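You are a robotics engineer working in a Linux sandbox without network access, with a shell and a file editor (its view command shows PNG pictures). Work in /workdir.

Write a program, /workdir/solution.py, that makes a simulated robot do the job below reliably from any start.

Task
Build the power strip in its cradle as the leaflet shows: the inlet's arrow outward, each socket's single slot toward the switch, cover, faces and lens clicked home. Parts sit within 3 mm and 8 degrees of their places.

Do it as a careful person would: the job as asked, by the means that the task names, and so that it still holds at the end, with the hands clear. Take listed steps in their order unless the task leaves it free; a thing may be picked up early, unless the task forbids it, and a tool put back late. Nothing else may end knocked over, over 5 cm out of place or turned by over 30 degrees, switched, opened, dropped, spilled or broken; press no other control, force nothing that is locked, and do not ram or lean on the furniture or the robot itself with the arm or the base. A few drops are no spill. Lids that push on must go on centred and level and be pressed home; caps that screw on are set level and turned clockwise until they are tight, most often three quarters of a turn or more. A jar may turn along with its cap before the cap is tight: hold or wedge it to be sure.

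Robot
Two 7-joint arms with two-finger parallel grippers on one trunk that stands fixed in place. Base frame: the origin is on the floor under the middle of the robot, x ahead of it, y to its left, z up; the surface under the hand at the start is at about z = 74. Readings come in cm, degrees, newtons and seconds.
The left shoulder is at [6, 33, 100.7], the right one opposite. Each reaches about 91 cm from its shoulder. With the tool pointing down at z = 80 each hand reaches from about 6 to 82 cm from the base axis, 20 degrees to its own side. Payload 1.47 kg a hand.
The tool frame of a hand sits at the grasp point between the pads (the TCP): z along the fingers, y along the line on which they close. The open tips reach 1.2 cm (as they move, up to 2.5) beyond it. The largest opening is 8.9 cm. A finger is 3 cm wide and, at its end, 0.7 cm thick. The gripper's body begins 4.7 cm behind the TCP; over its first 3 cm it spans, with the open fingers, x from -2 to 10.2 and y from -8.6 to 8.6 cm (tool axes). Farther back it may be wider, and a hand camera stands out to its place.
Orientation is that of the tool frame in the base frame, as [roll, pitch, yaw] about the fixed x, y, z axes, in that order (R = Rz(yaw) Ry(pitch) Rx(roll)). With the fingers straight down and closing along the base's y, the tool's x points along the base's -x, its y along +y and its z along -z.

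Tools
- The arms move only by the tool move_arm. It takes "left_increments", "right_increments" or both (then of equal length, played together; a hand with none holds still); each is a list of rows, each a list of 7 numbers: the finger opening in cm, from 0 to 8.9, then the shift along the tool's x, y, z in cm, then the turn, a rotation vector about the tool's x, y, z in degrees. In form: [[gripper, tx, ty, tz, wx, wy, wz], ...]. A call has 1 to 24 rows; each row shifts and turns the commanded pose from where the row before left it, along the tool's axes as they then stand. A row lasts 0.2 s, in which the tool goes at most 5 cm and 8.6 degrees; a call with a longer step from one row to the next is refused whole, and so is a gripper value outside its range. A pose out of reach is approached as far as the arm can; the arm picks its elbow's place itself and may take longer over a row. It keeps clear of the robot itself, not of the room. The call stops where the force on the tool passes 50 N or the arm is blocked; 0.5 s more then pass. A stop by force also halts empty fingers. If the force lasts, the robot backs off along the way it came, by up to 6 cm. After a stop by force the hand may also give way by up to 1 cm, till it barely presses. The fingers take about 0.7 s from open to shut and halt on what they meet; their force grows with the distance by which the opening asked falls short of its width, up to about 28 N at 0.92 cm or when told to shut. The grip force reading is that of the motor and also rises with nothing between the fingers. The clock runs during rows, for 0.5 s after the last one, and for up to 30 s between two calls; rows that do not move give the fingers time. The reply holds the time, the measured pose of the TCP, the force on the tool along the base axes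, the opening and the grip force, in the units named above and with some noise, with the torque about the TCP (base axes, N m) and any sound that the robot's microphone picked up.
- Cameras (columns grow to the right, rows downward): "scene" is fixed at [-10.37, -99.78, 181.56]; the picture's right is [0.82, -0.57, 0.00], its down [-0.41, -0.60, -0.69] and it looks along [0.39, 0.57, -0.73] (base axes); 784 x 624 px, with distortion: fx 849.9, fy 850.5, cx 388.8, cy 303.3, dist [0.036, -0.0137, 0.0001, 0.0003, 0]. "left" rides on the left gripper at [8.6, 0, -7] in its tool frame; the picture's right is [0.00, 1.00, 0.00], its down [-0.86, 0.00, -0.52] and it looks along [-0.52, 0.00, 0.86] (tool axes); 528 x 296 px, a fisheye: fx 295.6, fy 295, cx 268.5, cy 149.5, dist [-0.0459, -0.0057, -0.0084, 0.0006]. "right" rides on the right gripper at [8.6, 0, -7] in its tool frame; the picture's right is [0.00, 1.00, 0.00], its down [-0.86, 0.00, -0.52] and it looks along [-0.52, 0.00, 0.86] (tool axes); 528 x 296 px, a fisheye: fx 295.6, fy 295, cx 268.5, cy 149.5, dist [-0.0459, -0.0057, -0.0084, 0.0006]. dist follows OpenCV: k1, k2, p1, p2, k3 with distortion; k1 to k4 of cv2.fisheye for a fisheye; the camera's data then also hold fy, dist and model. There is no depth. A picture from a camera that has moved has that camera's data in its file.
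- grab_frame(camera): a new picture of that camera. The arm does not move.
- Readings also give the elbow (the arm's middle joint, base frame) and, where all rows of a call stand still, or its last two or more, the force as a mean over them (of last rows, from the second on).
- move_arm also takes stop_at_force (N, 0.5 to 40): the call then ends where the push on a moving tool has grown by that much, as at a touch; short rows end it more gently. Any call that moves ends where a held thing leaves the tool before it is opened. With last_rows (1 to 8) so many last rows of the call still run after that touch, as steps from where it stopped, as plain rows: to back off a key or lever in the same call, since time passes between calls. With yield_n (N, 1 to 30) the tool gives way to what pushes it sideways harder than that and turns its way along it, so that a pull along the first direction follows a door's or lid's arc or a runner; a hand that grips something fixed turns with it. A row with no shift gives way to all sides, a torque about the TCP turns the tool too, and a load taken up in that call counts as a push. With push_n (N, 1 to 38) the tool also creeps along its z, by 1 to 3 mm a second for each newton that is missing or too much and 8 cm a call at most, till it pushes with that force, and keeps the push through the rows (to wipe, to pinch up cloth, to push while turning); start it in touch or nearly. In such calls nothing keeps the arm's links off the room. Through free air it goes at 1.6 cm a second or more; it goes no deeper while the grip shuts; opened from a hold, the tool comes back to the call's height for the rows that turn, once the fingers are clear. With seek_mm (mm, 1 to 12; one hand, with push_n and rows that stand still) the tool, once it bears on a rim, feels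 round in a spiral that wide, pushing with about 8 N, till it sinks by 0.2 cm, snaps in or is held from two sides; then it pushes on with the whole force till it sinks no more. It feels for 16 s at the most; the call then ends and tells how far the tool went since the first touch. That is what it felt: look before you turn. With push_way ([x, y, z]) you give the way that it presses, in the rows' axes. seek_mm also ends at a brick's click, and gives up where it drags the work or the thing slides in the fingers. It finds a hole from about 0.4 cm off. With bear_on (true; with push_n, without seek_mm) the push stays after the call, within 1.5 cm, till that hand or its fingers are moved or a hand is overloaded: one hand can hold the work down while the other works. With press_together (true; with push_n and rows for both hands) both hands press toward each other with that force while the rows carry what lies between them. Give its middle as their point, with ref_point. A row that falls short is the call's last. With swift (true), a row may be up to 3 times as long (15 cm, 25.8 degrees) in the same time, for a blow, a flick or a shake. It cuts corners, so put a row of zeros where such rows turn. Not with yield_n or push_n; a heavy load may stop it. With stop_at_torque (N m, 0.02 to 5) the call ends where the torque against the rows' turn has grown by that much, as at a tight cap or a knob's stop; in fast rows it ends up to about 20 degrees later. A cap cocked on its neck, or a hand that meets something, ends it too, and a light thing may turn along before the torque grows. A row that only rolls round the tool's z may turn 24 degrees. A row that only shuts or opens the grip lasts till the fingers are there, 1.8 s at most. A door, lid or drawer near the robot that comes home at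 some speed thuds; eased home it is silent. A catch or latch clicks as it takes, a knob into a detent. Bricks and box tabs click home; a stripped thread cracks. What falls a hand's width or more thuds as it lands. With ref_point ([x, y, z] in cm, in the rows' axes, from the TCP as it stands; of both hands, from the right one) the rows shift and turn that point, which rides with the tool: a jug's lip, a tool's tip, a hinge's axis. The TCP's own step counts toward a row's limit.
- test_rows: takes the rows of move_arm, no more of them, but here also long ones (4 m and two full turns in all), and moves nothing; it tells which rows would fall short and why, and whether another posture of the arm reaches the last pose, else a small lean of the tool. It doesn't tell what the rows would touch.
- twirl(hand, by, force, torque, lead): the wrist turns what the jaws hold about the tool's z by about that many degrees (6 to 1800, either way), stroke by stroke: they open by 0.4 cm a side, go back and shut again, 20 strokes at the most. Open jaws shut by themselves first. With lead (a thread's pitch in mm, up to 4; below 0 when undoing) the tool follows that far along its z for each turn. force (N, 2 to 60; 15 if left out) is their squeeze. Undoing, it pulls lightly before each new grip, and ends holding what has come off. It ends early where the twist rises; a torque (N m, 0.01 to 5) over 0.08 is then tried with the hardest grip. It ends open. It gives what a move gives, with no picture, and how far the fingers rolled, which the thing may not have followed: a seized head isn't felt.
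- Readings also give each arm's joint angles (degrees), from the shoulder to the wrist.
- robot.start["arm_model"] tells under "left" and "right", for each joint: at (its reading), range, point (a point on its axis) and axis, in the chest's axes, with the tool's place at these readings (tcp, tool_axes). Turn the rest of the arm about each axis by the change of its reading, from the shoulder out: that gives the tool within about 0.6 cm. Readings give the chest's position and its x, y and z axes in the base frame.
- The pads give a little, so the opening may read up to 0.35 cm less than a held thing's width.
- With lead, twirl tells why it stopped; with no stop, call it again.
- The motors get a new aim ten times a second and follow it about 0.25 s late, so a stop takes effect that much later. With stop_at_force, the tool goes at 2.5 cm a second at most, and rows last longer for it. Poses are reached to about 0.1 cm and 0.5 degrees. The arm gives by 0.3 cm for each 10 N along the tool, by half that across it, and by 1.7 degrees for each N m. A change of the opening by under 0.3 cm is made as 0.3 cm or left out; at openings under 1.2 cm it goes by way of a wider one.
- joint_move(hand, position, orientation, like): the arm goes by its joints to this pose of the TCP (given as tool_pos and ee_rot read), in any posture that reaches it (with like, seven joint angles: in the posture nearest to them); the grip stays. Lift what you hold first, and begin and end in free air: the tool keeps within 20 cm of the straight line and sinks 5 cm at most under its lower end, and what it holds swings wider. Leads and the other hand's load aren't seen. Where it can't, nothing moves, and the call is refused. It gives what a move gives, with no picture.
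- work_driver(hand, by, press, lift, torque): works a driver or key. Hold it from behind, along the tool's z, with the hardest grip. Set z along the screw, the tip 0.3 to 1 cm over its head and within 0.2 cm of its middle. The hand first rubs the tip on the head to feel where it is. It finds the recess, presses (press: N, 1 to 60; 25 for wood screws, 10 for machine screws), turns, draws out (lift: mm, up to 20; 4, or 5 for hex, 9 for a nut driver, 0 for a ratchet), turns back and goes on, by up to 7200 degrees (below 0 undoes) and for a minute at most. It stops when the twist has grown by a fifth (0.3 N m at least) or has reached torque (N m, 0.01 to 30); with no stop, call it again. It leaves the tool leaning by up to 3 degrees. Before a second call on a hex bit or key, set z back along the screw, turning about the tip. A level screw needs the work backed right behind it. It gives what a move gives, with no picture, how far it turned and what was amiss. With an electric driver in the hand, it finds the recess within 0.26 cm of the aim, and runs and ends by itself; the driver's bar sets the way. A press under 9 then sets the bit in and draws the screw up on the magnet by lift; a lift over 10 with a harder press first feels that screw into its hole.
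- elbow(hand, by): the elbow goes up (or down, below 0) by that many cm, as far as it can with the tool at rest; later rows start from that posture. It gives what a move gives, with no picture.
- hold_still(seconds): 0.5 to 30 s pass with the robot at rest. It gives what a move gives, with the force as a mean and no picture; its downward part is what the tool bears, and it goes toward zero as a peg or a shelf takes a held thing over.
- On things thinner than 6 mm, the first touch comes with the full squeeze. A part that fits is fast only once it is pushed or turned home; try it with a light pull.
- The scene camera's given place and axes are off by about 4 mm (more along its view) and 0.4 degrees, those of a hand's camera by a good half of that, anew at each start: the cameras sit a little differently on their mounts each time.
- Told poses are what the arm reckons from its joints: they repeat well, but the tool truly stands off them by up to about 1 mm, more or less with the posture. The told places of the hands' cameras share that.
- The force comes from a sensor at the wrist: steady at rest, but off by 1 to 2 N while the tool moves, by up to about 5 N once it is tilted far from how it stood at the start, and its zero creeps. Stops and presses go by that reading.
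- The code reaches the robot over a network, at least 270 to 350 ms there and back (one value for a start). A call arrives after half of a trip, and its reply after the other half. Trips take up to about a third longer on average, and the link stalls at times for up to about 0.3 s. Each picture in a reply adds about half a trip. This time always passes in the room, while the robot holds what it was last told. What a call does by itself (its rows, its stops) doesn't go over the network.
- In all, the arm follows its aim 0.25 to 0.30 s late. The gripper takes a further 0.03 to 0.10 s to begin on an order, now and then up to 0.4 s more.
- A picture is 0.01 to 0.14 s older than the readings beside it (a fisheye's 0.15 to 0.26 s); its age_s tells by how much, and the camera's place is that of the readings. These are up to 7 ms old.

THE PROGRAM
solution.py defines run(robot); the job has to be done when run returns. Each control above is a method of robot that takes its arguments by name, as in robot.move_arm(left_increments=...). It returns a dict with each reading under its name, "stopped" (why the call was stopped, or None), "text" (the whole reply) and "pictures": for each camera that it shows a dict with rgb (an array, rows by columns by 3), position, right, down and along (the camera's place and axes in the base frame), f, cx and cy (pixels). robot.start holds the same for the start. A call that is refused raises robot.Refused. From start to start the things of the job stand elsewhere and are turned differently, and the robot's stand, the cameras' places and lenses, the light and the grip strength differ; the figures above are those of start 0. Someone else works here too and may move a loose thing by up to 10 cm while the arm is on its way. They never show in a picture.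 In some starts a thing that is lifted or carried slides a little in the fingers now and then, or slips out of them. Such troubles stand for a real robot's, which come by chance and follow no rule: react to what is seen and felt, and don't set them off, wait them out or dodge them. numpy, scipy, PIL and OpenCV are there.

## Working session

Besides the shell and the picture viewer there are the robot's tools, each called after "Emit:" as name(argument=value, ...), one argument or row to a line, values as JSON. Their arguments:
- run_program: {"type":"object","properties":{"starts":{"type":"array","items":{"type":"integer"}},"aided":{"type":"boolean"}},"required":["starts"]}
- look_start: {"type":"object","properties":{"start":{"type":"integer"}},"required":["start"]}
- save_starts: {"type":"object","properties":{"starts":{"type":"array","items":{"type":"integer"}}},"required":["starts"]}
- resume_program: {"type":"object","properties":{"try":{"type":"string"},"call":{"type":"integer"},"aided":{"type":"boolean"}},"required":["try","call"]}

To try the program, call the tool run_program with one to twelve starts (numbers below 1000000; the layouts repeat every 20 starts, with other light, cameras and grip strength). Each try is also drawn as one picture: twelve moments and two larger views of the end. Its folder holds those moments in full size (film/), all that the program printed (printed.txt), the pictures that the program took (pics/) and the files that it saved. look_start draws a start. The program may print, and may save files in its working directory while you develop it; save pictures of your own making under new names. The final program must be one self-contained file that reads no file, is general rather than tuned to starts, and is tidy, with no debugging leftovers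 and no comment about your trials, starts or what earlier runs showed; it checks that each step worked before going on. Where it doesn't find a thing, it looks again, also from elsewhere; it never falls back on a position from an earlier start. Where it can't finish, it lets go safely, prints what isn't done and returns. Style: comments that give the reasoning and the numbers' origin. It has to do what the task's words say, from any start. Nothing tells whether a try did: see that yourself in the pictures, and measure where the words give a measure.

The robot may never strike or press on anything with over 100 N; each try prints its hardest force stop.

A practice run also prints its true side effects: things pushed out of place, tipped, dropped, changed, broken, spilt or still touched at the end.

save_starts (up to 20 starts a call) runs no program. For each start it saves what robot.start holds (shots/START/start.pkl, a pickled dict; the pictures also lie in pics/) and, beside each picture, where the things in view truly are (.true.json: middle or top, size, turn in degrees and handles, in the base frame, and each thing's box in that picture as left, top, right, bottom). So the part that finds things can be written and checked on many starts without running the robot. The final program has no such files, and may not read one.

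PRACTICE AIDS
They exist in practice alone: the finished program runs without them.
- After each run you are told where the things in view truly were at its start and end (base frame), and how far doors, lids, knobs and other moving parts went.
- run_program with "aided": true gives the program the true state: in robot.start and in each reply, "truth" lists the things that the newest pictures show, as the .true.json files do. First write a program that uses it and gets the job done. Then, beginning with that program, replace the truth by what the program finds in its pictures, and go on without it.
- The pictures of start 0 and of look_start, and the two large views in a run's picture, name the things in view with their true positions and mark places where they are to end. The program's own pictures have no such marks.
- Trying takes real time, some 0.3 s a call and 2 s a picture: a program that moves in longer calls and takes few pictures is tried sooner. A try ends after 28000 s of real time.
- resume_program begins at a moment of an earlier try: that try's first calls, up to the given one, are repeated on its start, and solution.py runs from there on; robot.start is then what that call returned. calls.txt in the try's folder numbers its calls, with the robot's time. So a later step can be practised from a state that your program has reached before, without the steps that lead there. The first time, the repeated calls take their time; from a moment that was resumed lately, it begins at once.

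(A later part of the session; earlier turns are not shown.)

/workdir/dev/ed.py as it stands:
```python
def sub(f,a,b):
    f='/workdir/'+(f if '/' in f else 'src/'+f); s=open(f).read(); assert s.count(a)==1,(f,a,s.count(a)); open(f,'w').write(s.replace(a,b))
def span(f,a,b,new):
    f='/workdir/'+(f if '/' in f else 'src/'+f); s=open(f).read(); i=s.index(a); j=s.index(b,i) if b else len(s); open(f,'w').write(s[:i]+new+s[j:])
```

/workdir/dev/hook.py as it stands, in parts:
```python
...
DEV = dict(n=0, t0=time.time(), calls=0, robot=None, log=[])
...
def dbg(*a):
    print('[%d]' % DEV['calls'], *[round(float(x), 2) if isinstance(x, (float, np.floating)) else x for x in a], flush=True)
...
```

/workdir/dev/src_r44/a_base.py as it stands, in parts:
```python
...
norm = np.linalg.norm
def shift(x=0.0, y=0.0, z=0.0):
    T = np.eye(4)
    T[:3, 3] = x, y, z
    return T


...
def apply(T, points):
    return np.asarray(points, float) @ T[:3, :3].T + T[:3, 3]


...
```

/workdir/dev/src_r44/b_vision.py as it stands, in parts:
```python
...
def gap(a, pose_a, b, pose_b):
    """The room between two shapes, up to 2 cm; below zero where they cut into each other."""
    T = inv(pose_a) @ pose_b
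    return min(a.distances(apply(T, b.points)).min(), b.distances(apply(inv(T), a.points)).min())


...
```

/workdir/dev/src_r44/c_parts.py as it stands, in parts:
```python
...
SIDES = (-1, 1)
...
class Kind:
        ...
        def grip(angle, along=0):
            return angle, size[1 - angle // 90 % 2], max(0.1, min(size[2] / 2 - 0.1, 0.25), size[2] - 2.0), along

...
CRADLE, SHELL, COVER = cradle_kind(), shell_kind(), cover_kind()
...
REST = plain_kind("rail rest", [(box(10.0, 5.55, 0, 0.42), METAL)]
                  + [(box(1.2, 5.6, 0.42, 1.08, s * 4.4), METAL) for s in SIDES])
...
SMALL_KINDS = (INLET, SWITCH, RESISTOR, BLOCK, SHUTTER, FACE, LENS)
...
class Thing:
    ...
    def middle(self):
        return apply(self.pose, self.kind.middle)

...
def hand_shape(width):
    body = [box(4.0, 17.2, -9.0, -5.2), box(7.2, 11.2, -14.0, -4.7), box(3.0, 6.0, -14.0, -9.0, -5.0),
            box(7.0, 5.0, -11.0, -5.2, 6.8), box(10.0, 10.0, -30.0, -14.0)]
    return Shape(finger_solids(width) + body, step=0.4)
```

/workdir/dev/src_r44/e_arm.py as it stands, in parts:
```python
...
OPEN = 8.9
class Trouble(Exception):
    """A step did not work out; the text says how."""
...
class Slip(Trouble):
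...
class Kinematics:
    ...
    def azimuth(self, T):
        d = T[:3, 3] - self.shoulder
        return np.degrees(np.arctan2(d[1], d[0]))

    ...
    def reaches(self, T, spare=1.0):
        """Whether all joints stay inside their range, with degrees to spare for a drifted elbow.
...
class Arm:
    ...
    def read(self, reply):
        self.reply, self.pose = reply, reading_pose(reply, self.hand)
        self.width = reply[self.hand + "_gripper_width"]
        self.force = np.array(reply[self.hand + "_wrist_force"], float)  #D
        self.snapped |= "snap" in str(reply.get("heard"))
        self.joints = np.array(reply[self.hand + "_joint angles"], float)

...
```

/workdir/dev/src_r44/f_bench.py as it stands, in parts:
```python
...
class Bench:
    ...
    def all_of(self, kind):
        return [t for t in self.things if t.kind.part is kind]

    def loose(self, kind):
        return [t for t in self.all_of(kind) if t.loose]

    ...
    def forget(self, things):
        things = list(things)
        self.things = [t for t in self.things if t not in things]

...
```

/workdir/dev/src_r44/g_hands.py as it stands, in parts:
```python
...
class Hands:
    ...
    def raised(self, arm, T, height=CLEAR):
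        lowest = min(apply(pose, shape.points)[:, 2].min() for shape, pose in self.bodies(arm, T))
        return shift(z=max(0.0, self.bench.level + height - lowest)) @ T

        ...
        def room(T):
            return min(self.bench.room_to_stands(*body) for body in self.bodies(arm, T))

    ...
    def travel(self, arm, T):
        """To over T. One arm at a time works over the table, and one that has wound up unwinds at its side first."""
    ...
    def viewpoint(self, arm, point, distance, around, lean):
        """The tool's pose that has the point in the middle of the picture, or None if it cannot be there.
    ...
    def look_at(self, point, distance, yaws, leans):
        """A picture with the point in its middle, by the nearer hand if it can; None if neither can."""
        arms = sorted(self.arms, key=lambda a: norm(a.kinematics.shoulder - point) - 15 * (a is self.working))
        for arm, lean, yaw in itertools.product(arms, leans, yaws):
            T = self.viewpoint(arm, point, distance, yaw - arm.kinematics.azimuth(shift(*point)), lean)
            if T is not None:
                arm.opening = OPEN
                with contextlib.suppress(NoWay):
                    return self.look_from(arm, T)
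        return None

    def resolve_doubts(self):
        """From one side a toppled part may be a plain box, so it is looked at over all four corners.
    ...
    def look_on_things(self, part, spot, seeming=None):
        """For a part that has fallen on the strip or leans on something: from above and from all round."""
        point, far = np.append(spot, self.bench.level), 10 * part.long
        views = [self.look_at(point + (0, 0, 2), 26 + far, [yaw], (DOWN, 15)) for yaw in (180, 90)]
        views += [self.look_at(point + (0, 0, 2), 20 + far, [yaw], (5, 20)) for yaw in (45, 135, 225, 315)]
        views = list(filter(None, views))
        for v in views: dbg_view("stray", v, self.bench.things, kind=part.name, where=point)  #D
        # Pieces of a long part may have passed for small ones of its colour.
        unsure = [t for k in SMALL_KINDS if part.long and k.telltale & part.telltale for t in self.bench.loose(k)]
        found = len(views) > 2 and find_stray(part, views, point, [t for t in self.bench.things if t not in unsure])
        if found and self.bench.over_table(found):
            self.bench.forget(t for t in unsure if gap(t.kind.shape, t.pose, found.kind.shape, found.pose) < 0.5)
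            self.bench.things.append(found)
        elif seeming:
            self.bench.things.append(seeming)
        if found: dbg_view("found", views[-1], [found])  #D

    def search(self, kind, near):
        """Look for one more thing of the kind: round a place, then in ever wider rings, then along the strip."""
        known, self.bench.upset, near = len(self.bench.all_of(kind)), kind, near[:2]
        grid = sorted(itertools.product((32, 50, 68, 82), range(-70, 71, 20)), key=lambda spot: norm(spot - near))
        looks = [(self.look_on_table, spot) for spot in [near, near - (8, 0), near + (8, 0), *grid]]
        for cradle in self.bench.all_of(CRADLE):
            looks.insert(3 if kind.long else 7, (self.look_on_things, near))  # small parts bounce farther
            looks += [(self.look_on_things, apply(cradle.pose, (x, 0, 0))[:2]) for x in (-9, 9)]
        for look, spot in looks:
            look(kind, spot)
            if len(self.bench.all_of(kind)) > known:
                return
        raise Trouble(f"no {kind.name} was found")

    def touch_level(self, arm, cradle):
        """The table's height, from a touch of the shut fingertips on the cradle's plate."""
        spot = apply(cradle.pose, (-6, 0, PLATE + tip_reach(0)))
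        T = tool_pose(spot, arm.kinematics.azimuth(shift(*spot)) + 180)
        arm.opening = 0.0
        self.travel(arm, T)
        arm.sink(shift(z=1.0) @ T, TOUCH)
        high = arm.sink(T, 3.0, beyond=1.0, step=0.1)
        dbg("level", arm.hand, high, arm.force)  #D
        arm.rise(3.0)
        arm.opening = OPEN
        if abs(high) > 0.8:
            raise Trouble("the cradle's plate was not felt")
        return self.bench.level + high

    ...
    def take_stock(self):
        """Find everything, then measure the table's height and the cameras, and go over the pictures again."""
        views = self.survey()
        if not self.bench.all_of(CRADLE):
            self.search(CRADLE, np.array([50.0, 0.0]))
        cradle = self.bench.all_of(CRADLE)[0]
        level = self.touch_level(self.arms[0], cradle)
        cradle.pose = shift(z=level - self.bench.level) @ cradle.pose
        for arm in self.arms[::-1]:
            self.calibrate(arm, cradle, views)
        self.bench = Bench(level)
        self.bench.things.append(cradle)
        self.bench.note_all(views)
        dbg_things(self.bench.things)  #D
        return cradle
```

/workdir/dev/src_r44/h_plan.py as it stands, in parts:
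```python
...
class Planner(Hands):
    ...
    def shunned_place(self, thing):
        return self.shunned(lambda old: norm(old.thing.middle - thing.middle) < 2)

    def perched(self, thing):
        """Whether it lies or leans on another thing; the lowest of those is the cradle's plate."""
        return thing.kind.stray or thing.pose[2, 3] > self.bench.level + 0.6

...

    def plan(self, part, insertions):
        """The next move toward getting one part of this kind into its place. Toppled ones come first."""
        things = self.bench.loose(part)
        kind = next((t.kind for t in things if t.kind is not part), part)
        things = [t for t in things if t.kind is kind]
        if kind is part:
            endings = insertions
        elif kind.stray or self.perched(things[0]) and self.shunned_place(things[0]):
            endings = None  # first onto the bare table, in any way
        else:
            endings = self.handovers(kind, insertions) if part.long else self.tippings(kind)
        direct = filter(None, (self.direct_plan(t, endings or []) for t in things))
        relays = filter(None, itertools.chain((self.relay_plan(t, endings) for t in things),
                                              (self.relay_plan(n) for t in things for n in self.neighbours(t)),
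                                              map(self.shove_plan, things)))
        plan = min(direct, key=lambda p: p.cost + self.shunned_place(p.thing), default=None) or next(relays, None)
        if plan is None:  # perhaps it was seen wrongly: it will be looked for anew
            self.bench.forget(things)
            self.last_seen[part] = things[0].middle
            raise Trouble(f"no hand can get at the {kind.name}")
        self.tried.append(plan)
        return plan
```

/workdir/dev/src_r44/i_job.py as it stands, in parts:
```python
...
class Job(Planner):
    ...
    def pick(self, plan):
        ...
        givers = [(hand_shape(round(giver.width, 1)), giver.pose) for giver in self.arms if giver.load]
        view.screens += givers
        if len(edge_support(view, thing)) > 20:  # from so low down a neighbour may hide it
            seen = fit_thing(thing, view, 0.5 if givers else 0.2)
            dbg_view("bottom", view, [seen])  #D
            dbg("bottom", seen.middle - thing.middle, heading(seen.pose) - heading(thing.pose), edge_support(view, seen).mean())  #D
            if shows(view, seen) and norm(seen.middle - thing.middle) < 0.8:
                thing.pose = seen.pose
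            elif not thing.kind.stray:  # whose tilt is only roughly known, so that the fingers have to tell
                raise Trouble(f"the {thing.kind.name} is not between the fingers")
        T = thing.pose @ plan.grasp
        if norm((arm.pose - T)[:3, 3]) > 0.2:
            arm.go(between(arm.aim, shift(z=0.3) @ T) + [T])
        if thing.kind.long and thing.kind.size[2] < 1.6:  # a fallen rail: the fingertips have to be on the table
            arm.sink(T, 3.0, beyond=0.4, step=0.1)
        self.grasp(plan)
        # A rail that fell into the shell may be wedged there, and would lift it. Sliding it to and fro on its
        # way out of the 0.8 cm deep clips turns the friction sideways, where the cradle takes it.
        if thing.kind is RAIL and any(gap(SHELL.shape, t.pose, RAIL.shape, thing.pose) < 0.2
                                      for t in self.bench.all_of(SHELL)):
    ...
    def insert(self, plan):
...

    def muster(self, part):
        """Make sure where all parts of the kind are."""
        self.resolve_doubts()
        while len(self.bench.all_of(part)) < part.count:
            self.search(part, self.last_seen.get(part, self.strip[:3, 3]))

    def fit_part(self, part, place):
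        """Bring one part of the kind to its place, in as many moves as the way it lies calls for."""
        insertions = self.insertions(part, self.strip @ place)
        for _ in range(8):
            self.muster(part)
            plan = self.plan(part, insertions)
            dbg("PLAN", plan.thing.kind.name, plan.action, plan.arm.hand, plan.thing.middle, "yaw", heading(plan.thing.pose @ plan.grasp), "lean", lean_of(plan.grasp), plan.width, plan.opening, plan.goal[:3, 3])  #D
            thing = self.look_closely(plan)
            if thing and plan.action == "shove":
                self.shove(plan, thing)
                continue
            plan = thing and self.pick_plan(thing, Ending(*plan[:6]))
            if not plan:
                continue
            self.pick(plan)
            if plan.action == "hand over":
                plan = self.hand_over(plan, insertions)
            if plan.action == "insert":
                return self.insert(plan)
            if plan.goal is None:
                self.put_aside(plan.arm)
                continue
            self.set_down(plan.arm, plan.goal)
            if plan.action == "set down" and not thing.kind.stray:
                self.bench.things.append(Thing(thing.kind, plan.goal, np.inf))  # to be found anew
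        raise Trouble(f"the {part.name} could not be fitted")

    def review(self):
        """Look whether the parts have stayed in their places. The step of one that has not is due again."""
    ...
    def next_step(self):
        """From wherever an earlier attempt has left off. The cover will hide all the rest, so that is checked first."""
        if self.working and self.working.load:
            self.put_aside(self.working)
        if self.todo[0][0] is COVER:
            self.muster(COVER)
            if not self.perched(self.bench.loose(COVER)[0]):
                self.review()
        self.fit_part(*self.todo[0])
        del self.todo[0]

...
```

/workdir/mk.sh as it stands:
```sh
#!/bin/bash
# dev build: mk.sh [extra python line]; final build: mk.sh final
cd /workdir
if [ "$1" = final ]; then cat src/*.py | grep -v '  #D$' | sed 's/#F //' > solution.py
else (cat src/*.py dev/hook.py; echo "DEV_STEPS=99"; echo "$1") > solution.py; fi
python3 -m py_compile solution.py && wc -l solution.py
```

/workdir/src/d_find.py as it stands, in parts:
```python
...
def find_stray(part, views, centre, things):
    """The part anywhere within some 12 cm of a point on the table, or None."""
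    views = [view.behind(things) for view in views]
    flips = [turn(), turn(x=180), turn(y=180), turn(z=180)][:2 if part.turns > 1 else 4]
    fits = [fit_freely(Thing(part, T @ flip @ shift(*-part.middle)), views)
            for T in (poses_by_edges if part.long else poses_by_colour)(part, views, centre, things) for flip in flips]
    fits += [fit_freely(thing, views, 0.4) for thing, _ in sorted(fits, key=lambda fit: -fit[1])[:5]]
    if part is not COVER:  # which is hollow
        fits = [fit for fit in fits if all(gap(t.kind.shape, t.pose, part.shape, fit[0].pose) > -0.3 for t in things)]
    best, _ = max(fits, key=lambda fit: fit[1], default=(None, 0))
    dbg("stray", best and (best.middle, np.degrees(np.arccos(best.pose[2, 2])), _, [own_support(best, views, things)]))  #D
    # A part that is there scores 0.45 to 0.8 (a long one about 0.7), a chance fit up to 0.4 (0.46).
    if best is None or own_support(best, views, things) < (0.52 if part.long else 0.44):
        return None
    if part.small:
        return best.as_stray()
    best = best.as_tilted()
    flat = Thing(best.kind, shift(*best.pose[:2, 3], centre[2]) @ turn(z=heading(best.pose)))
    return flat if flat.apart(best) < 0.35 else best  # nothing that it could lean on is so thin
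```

View /tmp/a.png

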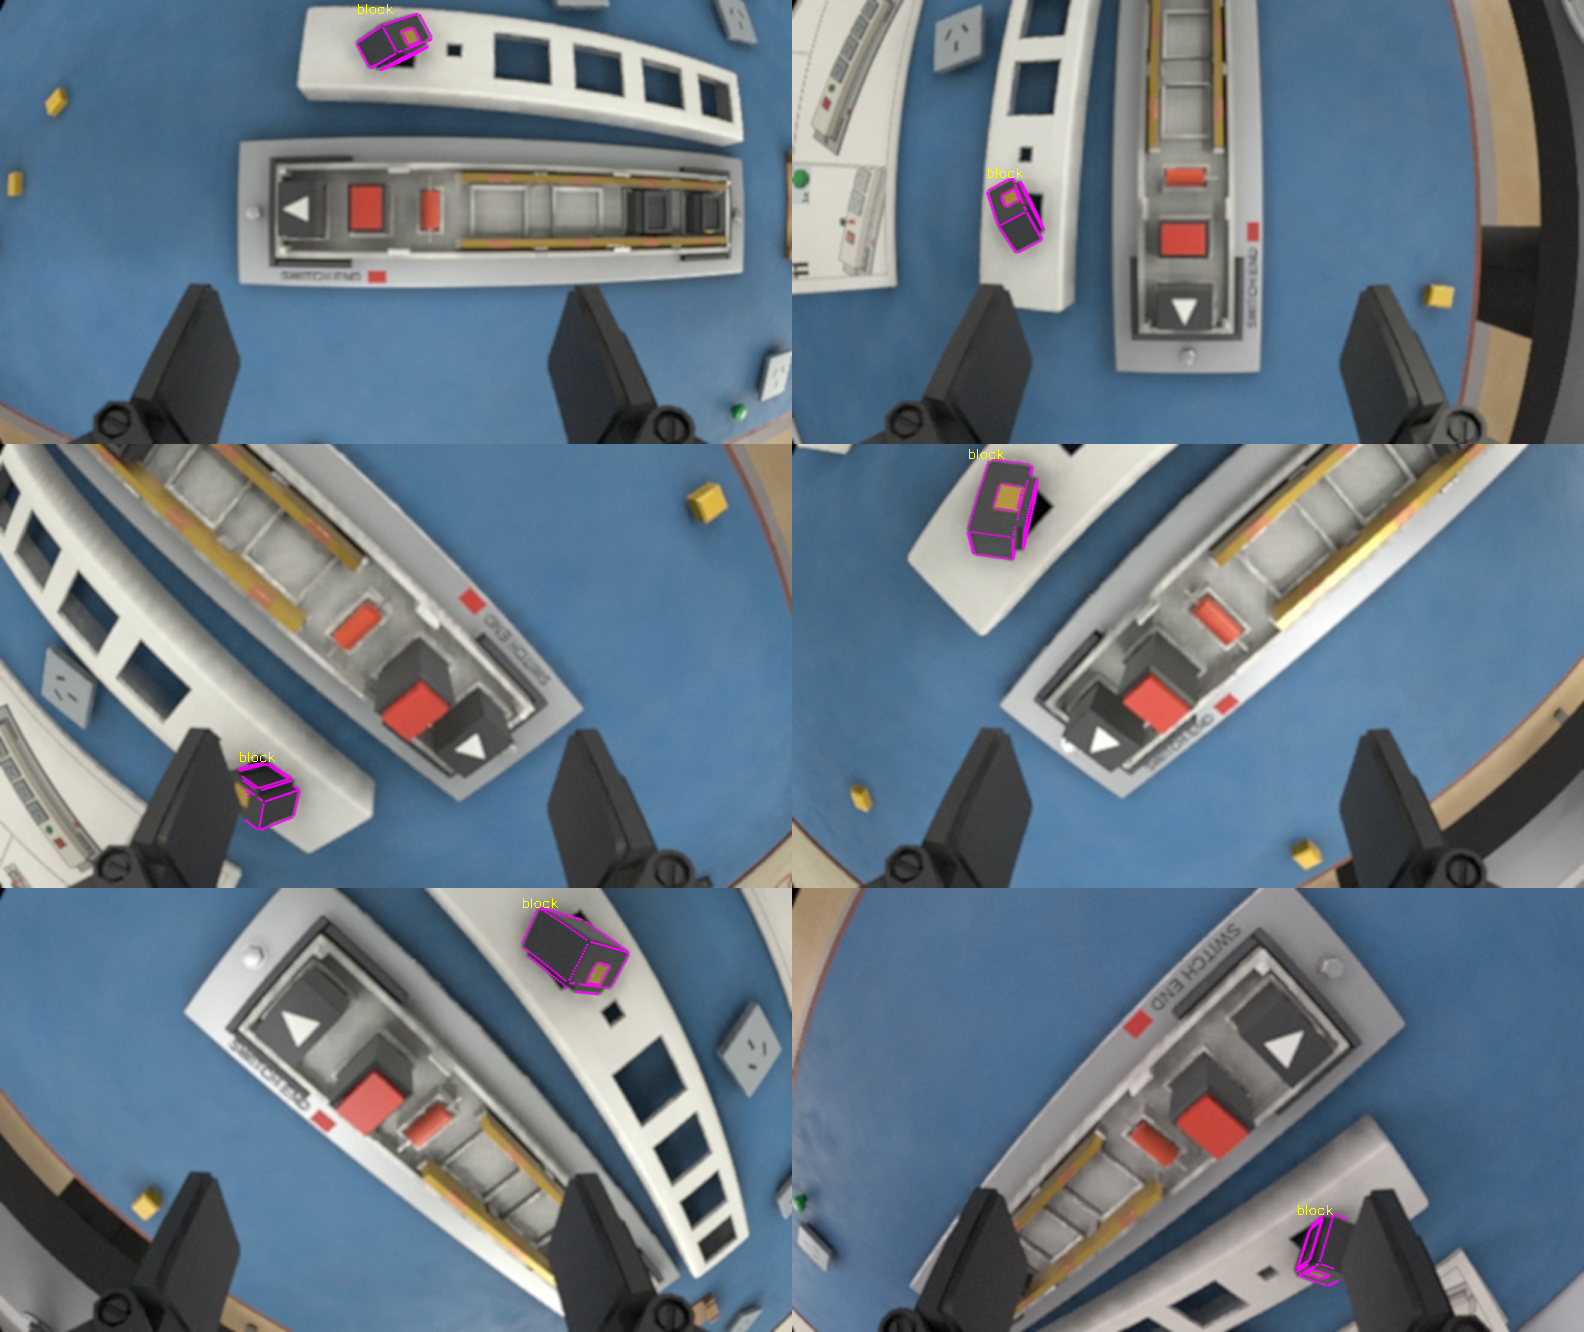

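```bash
cd /workdir && cat > /tmp/e1.py <<'EOF'
exec(open('/workdir/dev/ed.py').read())
sub('d_find.py','''    if part is not COVER:  # which is hollow
        fits = [fit for fit in fits if all(gap(t.kind.shape, t.pose, part.shape, fit[0].pose) > -0.3 for t in things)]
''','''    solid = [t for t in things if COVER not in (part, t.kind.part)]  # it is hollow, and has holes
    fits = [fit for fit in fits if all(gap(t.kind.shape, t.pose, part.shape, fit[0].pose) > -0.3 for t in solid)]
''')
sub('g_hands.py','''        for arm, lean, yaw in itertools.product(arms, leans, yaws):
            T = self.viewpoint(arm, point, distance, yaw - arm.kinematics.azimuth(shift(*point)), lean)
''','''        for farther, arm, lean, yaw in itertools.product((0, 3), arms, leans, yaws):
            T = self.viewpoint(arm, point, distance + farther, yaw - arm.kinematics.azimuth(shift(*point)), lean)
''')
sub('g_hands.py','''        # Pieces of a long part may have passed for small ones of its colour.
        unsure = [t for k in SMALL_KINDS if part.long and k.telltale & part.telltale for t in self.bench.loose(k)]
''','''        # Pieces of it may have passed for small parts of its colour, above all if there is one too many of those.
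        unsure = [t for k in SMALL_KINDS for t in self.bench.loose(k)
                  if k.telltale & part.telltale and (part.long or len(self.bench.all_of(k)) > k.count)]
''')
span('g_hands.py','    def search(self','    def touch_level','''    def search(self, kind, near):
        """Look for one more thing of the kind, in ever wider rings round a place. Gives whether it was found."""
        known, self.bench.upset, near = len(self.bench.all_of(kind)), kind, near[:2]
        grid = sorted(itertools.product((32, 50, 68, 82), range(-70, 71, 20)), key=lambda spot: norm(spot - near))
        looks = [(self.look_on_table, spot) for spot in [near, near - (8, 0), near + (8, 0), *grid]]
        if kind is not CRADLE:
            halves = [apply(t.pose, (s * 0.24 * t.kind.length, 0, 0))[:2]
                      for t in self.bench.all_of(CRADLE) + self.bench.loose(COVER) for s in SIDES]
            looks[15:15] = [(self.look_on_things, spot) for spot in sorted(halves, key=lambda spot: norm(spot - near))]
            looks.insert(3 if kind.long else 7, (self.look_on_things, near))  # small parts bounce farther
            looks += [(self.look_on_things, rest.middle[:2]) for rest in self.bench.all_of(REST)]
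        for look, spot in looks:
            look(kind, spot)
            if len(self.bench.all_of(kind)) > known:
                return True
        return False

''')
sub('g_hands.py','''        if not self.bench.all_of(CRADLE):
            self.search(CRADLE, np.array([50.0, 0.0]))
''','''        if not self.bench.all_of(CRADLE) and not self.search(CRADLE, np.array([50.0, 0.0])):
            raise Trouble("no cradle was found")
''')
sub('h_plan.py','''    def plan(self, part, insertions):''','''    def uncovering(self, part):
        """A way to move the cover aside: a small part that is nowhere to be seen may have fallen through its holes."""
        covers = [] if part.long or any(old.thing.kind is COVER for old in self.tried) else self.bench.loose(COVER)
        plan = next(filter(None, map(self.relay_plan, covers)), None)
        if plan is None:
            raise Trouble(f"no {part.name} was found")
        self.last_seen[part] = plan.thing.middle
        self.tried.append(plan)
        return plan

    def plan(self, part, insertions):''')
span('i_job.py','    def muster(self','    def fit_part','''    def muster(self, part):
        """Find out where all parts of the kind are. Gives whether that is known."""
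        self.resolve_doubts()
        while len(self.bench.all_of(part)) < part.count:
            if not self.search(part, self.last_seen.get(part, self.strip[:3, 3])):
                return False
        return True

''')
sub('i_job.py','''            self.muster(part)
            plan = self.plan(part, insertions)
''','''            plan = self.plan(part, insertions) if self.muster(part) else self.uncovering(part)
''')
sub('i_job.py','''        if self.todo[0][0] is COVER:
            self.muster(COVER)
            if not self.perched(self.bench.loose(COVER)[0]):
                self.review()
''','''        if self.todo[0][0] is COVER and self.muster(COVER) and not self.perched(self.bench.loose(COVER)[0]):
            self.review()
''')
sub('i_job.py','''            elif not thing.kind.stray:  # whose tilt is only roughly known, so that the fingers have to tell
''','''            elif not thing.kind.stray:  # whose tilt is only roughly known, so that the fingers have to tell
                if self.shunned_place(thing):  # it is not what it was taken for
                    self.bench.forget([thing])
''')
EOF
python3 /tmp/e1.py; cat dev/ed.py; grep -n "def search" -A24 src/g_hands.py | tail -8; grep -n "def muster" -A12 src/i_job.py | tail -5
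cat >> dev/hook.py <<'EOF'
# ---- drop mode -2: let the part fall on the loose cover
_bring = Job.bring_home
def _bring2(job, arm, goal):
    if DEV.get('drop') == -2:
        DEV['drop'] = None
        for cover in job.bench.loose(COVER):
            rng = np.random.default_rng([DEV['seed'], job.done]); thing, held = arm.load
            for _ in range(20):
                spot = apply(cover.pose, (rng.uniform(-12, 14), rng.uniform(-2, 2), 0))
                T = job.raised(arm, shift(*(spot - arm.aim[:3, 3])) @ arm.aim)
                if arm.kinematics.reaches(T) and job.bench.room(hand_shape(OPEN), T) > 1.6:
                    job.travel(arm, T); arm.load = None; arm.grip(arm.width + 1.0)
                    dbg('DROPPED', thing.kind.name, -2, (arm.pose @ held)[:3, 3]); DEV['lost'] = thing.kind.part, (arm.pose @ held)[:3, 3]
                    raise Slip(thing.kind, (arm.pose @ held)[:3, 3])
    return _bring(job, arm, goal)
Job.bring_home = _bring2
EOF
```

```text
def sub(f,a,b):
    f='/workdir/'+(f if '/' in f else 'src/'+f); s=open(f).read(); assert s.count(a)==1,(f,a,s.count(a)); open(f,'w').write(s.replace(a,b))
def span(f,a,b,new):
    f='/workdir/'+(f if '/' in f else 'src/'+f); s=open(f).read(); i=s.index(a); j=s.index(b,i) if b else len(s); open(f,'w').write(s[:i]+new+s[j:])
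217-    def touch_level(self, arm, cradle):
218-        """The table's height, from a touch of the shut fingertips on the cradle's plate."""
219-        spot = apply(cradle.pose, (-6, 0, PLATE + tip_reach(0)))
220-        T = tool_pose(spot, arm.kinematics.azimuth(shift(*spot)) + 180)
221-        arm.opening = 0.0
222-        self.travel(arm, T)
223-        arm.sink(shift(z=1.0) @ T, TOUCH)
224-        high = arm.sink(T, 3.0, beyond=1.0, step=0.1)
343-    def fit_part(self, part, place):
344-        """Bring one part of the kind to its place, in as many moves as the way it lies calls for."""
345-        insertions = self.insertions(part, self.strip @ place)
346-        for _ in range(8):
347-            plan = self.plan(part, insertions) if self.muster(part) else self.uncovering(part)
```

```bash
cd /workdir && ./mk.sh 'DEV_CALLS=1000; DEV_STEPS=14; DEV_DROP=lambda rng,step,seed: -2 if step in np.random.default_rng(seed).choice([3,4,5,5,6,7,8,10,11,12],3,replace=False) else None' && (OMP_NUM_THREADS=1 timeout 560 python3 dev/w3.py '44_' | cut -c1-170)
```

```text
2587 solution.py
37:0:144 rail (74.0, 87) |  rail 0 err [ 0.   0.1 -0. ] yaw -106 tilt 90 sc 779 own 0.76 | next 718 err [ 0.   0.1 -0. ] yaw -106 tilt 96 17s
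37:10:144 shell (-116.0, 13) | None err [0.  0.  0.1] yaw -116 tilt 13 sc 2989 own 0.52 | next 2212 err [0.  0.  0.1] yaw 64 tilt 13 36s
37:7:244 rail (-90.0, 90) |  rail 0 err [-0.1  0.1  0. ] yaw -90 tilt 90 sc 597 own 0.63 | next 597 err [-0.1  0.  -0.2] yaw 90 tilt 82 14s
44:20:666 socket face [] | et face err [ 56.83 -22.48  79.74] yaw -90 tilt 16 sc 659 own 0.73 | next 328 err [ 56.83 -22.57  79.68] yaw 90 tilt 16 46s
44:21:104 shell (-85.0, 0) | shell err [ 0.  -0.   0.1] yaw -85 tilt 0 sc 2940 own 0.69 | next 2036 err [ 0.  -0.   0.1] yaw 95 tilt 0 37s
44:21:227 switch (-110.0, 20) | switch err [-0.1  0.   0.1] yaw 70 tilt 20 sc 406 own 0.60 | next 257 err [-0.1  0.  -0.2] yaw -109 tilt 156 24s
44:21:671 socket face [] | et face err [ 52.1  -10.68  75.96] yaw 178 tilt 155 sc 341 own 0.53 | next 341 err [ 52.24 -10.69  76.06] yaw -2 tilt 155 30s
44:23:190 switch (-88.0, 115) | switch err [ 0. -0. -0.] yaw -88 tilt 115 sc 400 own 0.59 | next 218 err [ 0.5 -0.   0. ] yaw 92 tilt 64 27s
44:23:310 resistor (-91.0, 9) | esistor err [-0.1 -0.1 -0.2] yaw -80 tilt 40 sc 103 own 0.51 | next 102 err [-0.  -0.1 -0.1] yaw -90 tilt 165 12s
44:25:351 contact block (78.0, 152) | t block err [ 0. -0. -0.] yaw 78 tilt 152 sc 430 own 0.63 | next 173 err [-0.2 -0.   0.3] yaw 78 tilt 27 24s
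44:26:183 switch (-90.0, 104) | None err [-0.   0.  -0.1] yaw -94 tilt 107 sc 487 own 0.31 | next 288 err [-0.1 -0.5  0.1] yaw -94 tilt 73 26s
44:26:279 switch (-90.0, 104) | None err [-0.2 -1.2 -1. ] yaw 81 tilt 172 sc 155 own 0.18 | next 7 err [-0.4 -0.7 -0.4] yaw -104 tilt 171 20s
44:26:291 switch [] | None err [ 73.14 -12.52  78.84] yaw 177 tilt 178 sc 29 own 0.10 | next 16 err [ 72.66 -11.89  79.38] yaw 178 tilt 166 20s
44:26:436 switch [] | None err [ 72.79 -12.34  79.06] yaw 177 tilt 166 sc 17 own 0.14 | next -8 err [ 72.75 -11.42  79.33] yaw -2 tilt 153 22s
44:28:439 contact block (-58.0, 163) | t block err [-0.  -0.  -0.1] yaw -58 tilt 164 sc 350 own 0.64 | next 166 err [ 0.  -0.   0.2] yaw -59 tilt 15 18s
44:29:185 switch (90.0, 80) | switch err [-0.   0.  -0.1] yaw 92 tilt 79 sc 418 own 0.61 | next 277 err [-0.1  0.4 -0.1] yaw 88 tilt 99 23s
44:29:303 resistor (90.0, 0) | esistor err [ 0.  0. -0.] yaw -85 tilt 61 sc 120 own 0.49 | next 119 err [ 0. -0.  0.] yaw -91 tilt 153 11s
44:34:502 shutter (-96.0, 0) | shutter err [ 0.  -0.1  0. ] yaw -97 tilt 0 sc 275 own 0.67 | next 272 err [ 0.  -0.1 -0.1] yaw -96 tilt 179 18s
44:36:260 contact block (128.0, 105) | None err [ -9.4 -16.6  -1.8] yaw 90 tilt 166 sc 99 own 0.14 | next 42 err [ -9.6 -16.6  -0.4] yaw 91 tilt 150 23s
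44:36:345 contact block (128.0, 105) | t block err [0.1 0.1 0. ] yaw 129 tilt 106 sc 315 own 0.54 | next 153 err [0.3 0.3 0. ] yaw 127 tilt 76 25s
44:38:190 switch (-89.0, 2) | switch err [-0.1  0.  -0.1] yaw -89 tilt 2 sc 397 own 0.53 | next 286 err [-0.1  0.  -0.7] yaw 91 tilt 178 18s
44:38:276 resistor (-39.0, 80) | None err [-13.4  -6.6   3.1] yaw 91 tilt 158 sc 40 own 0.38 | next 31 err [-13.4  -6.    3.4] yaw -94 tilt 126 12s
44:38:362 resistor (-39.0, 80) | None err [-13.5  -6.5   3.4] yaw -93 tilt 127 sc 47 own 0.14 | next 44 err [-13.4  -6.5   3.6] yaw -95 tilt 62 16s
44:38:384 resistor [] | None err [42.74 -1.57 81.19] yaw 114 tilt 98 sc -10 own 0.01 | next -11 err [42.75 -1.54 81.21] yaw 114 tilt 82 10s
44:38:528 resistor [] | None err [42.74 -1.54 81.34] yaw 126 tilt 78 sc -10 own 0.01 | next -11 err [42.74 -1.58 81.31] yaw 124 tilt 102 8s
```

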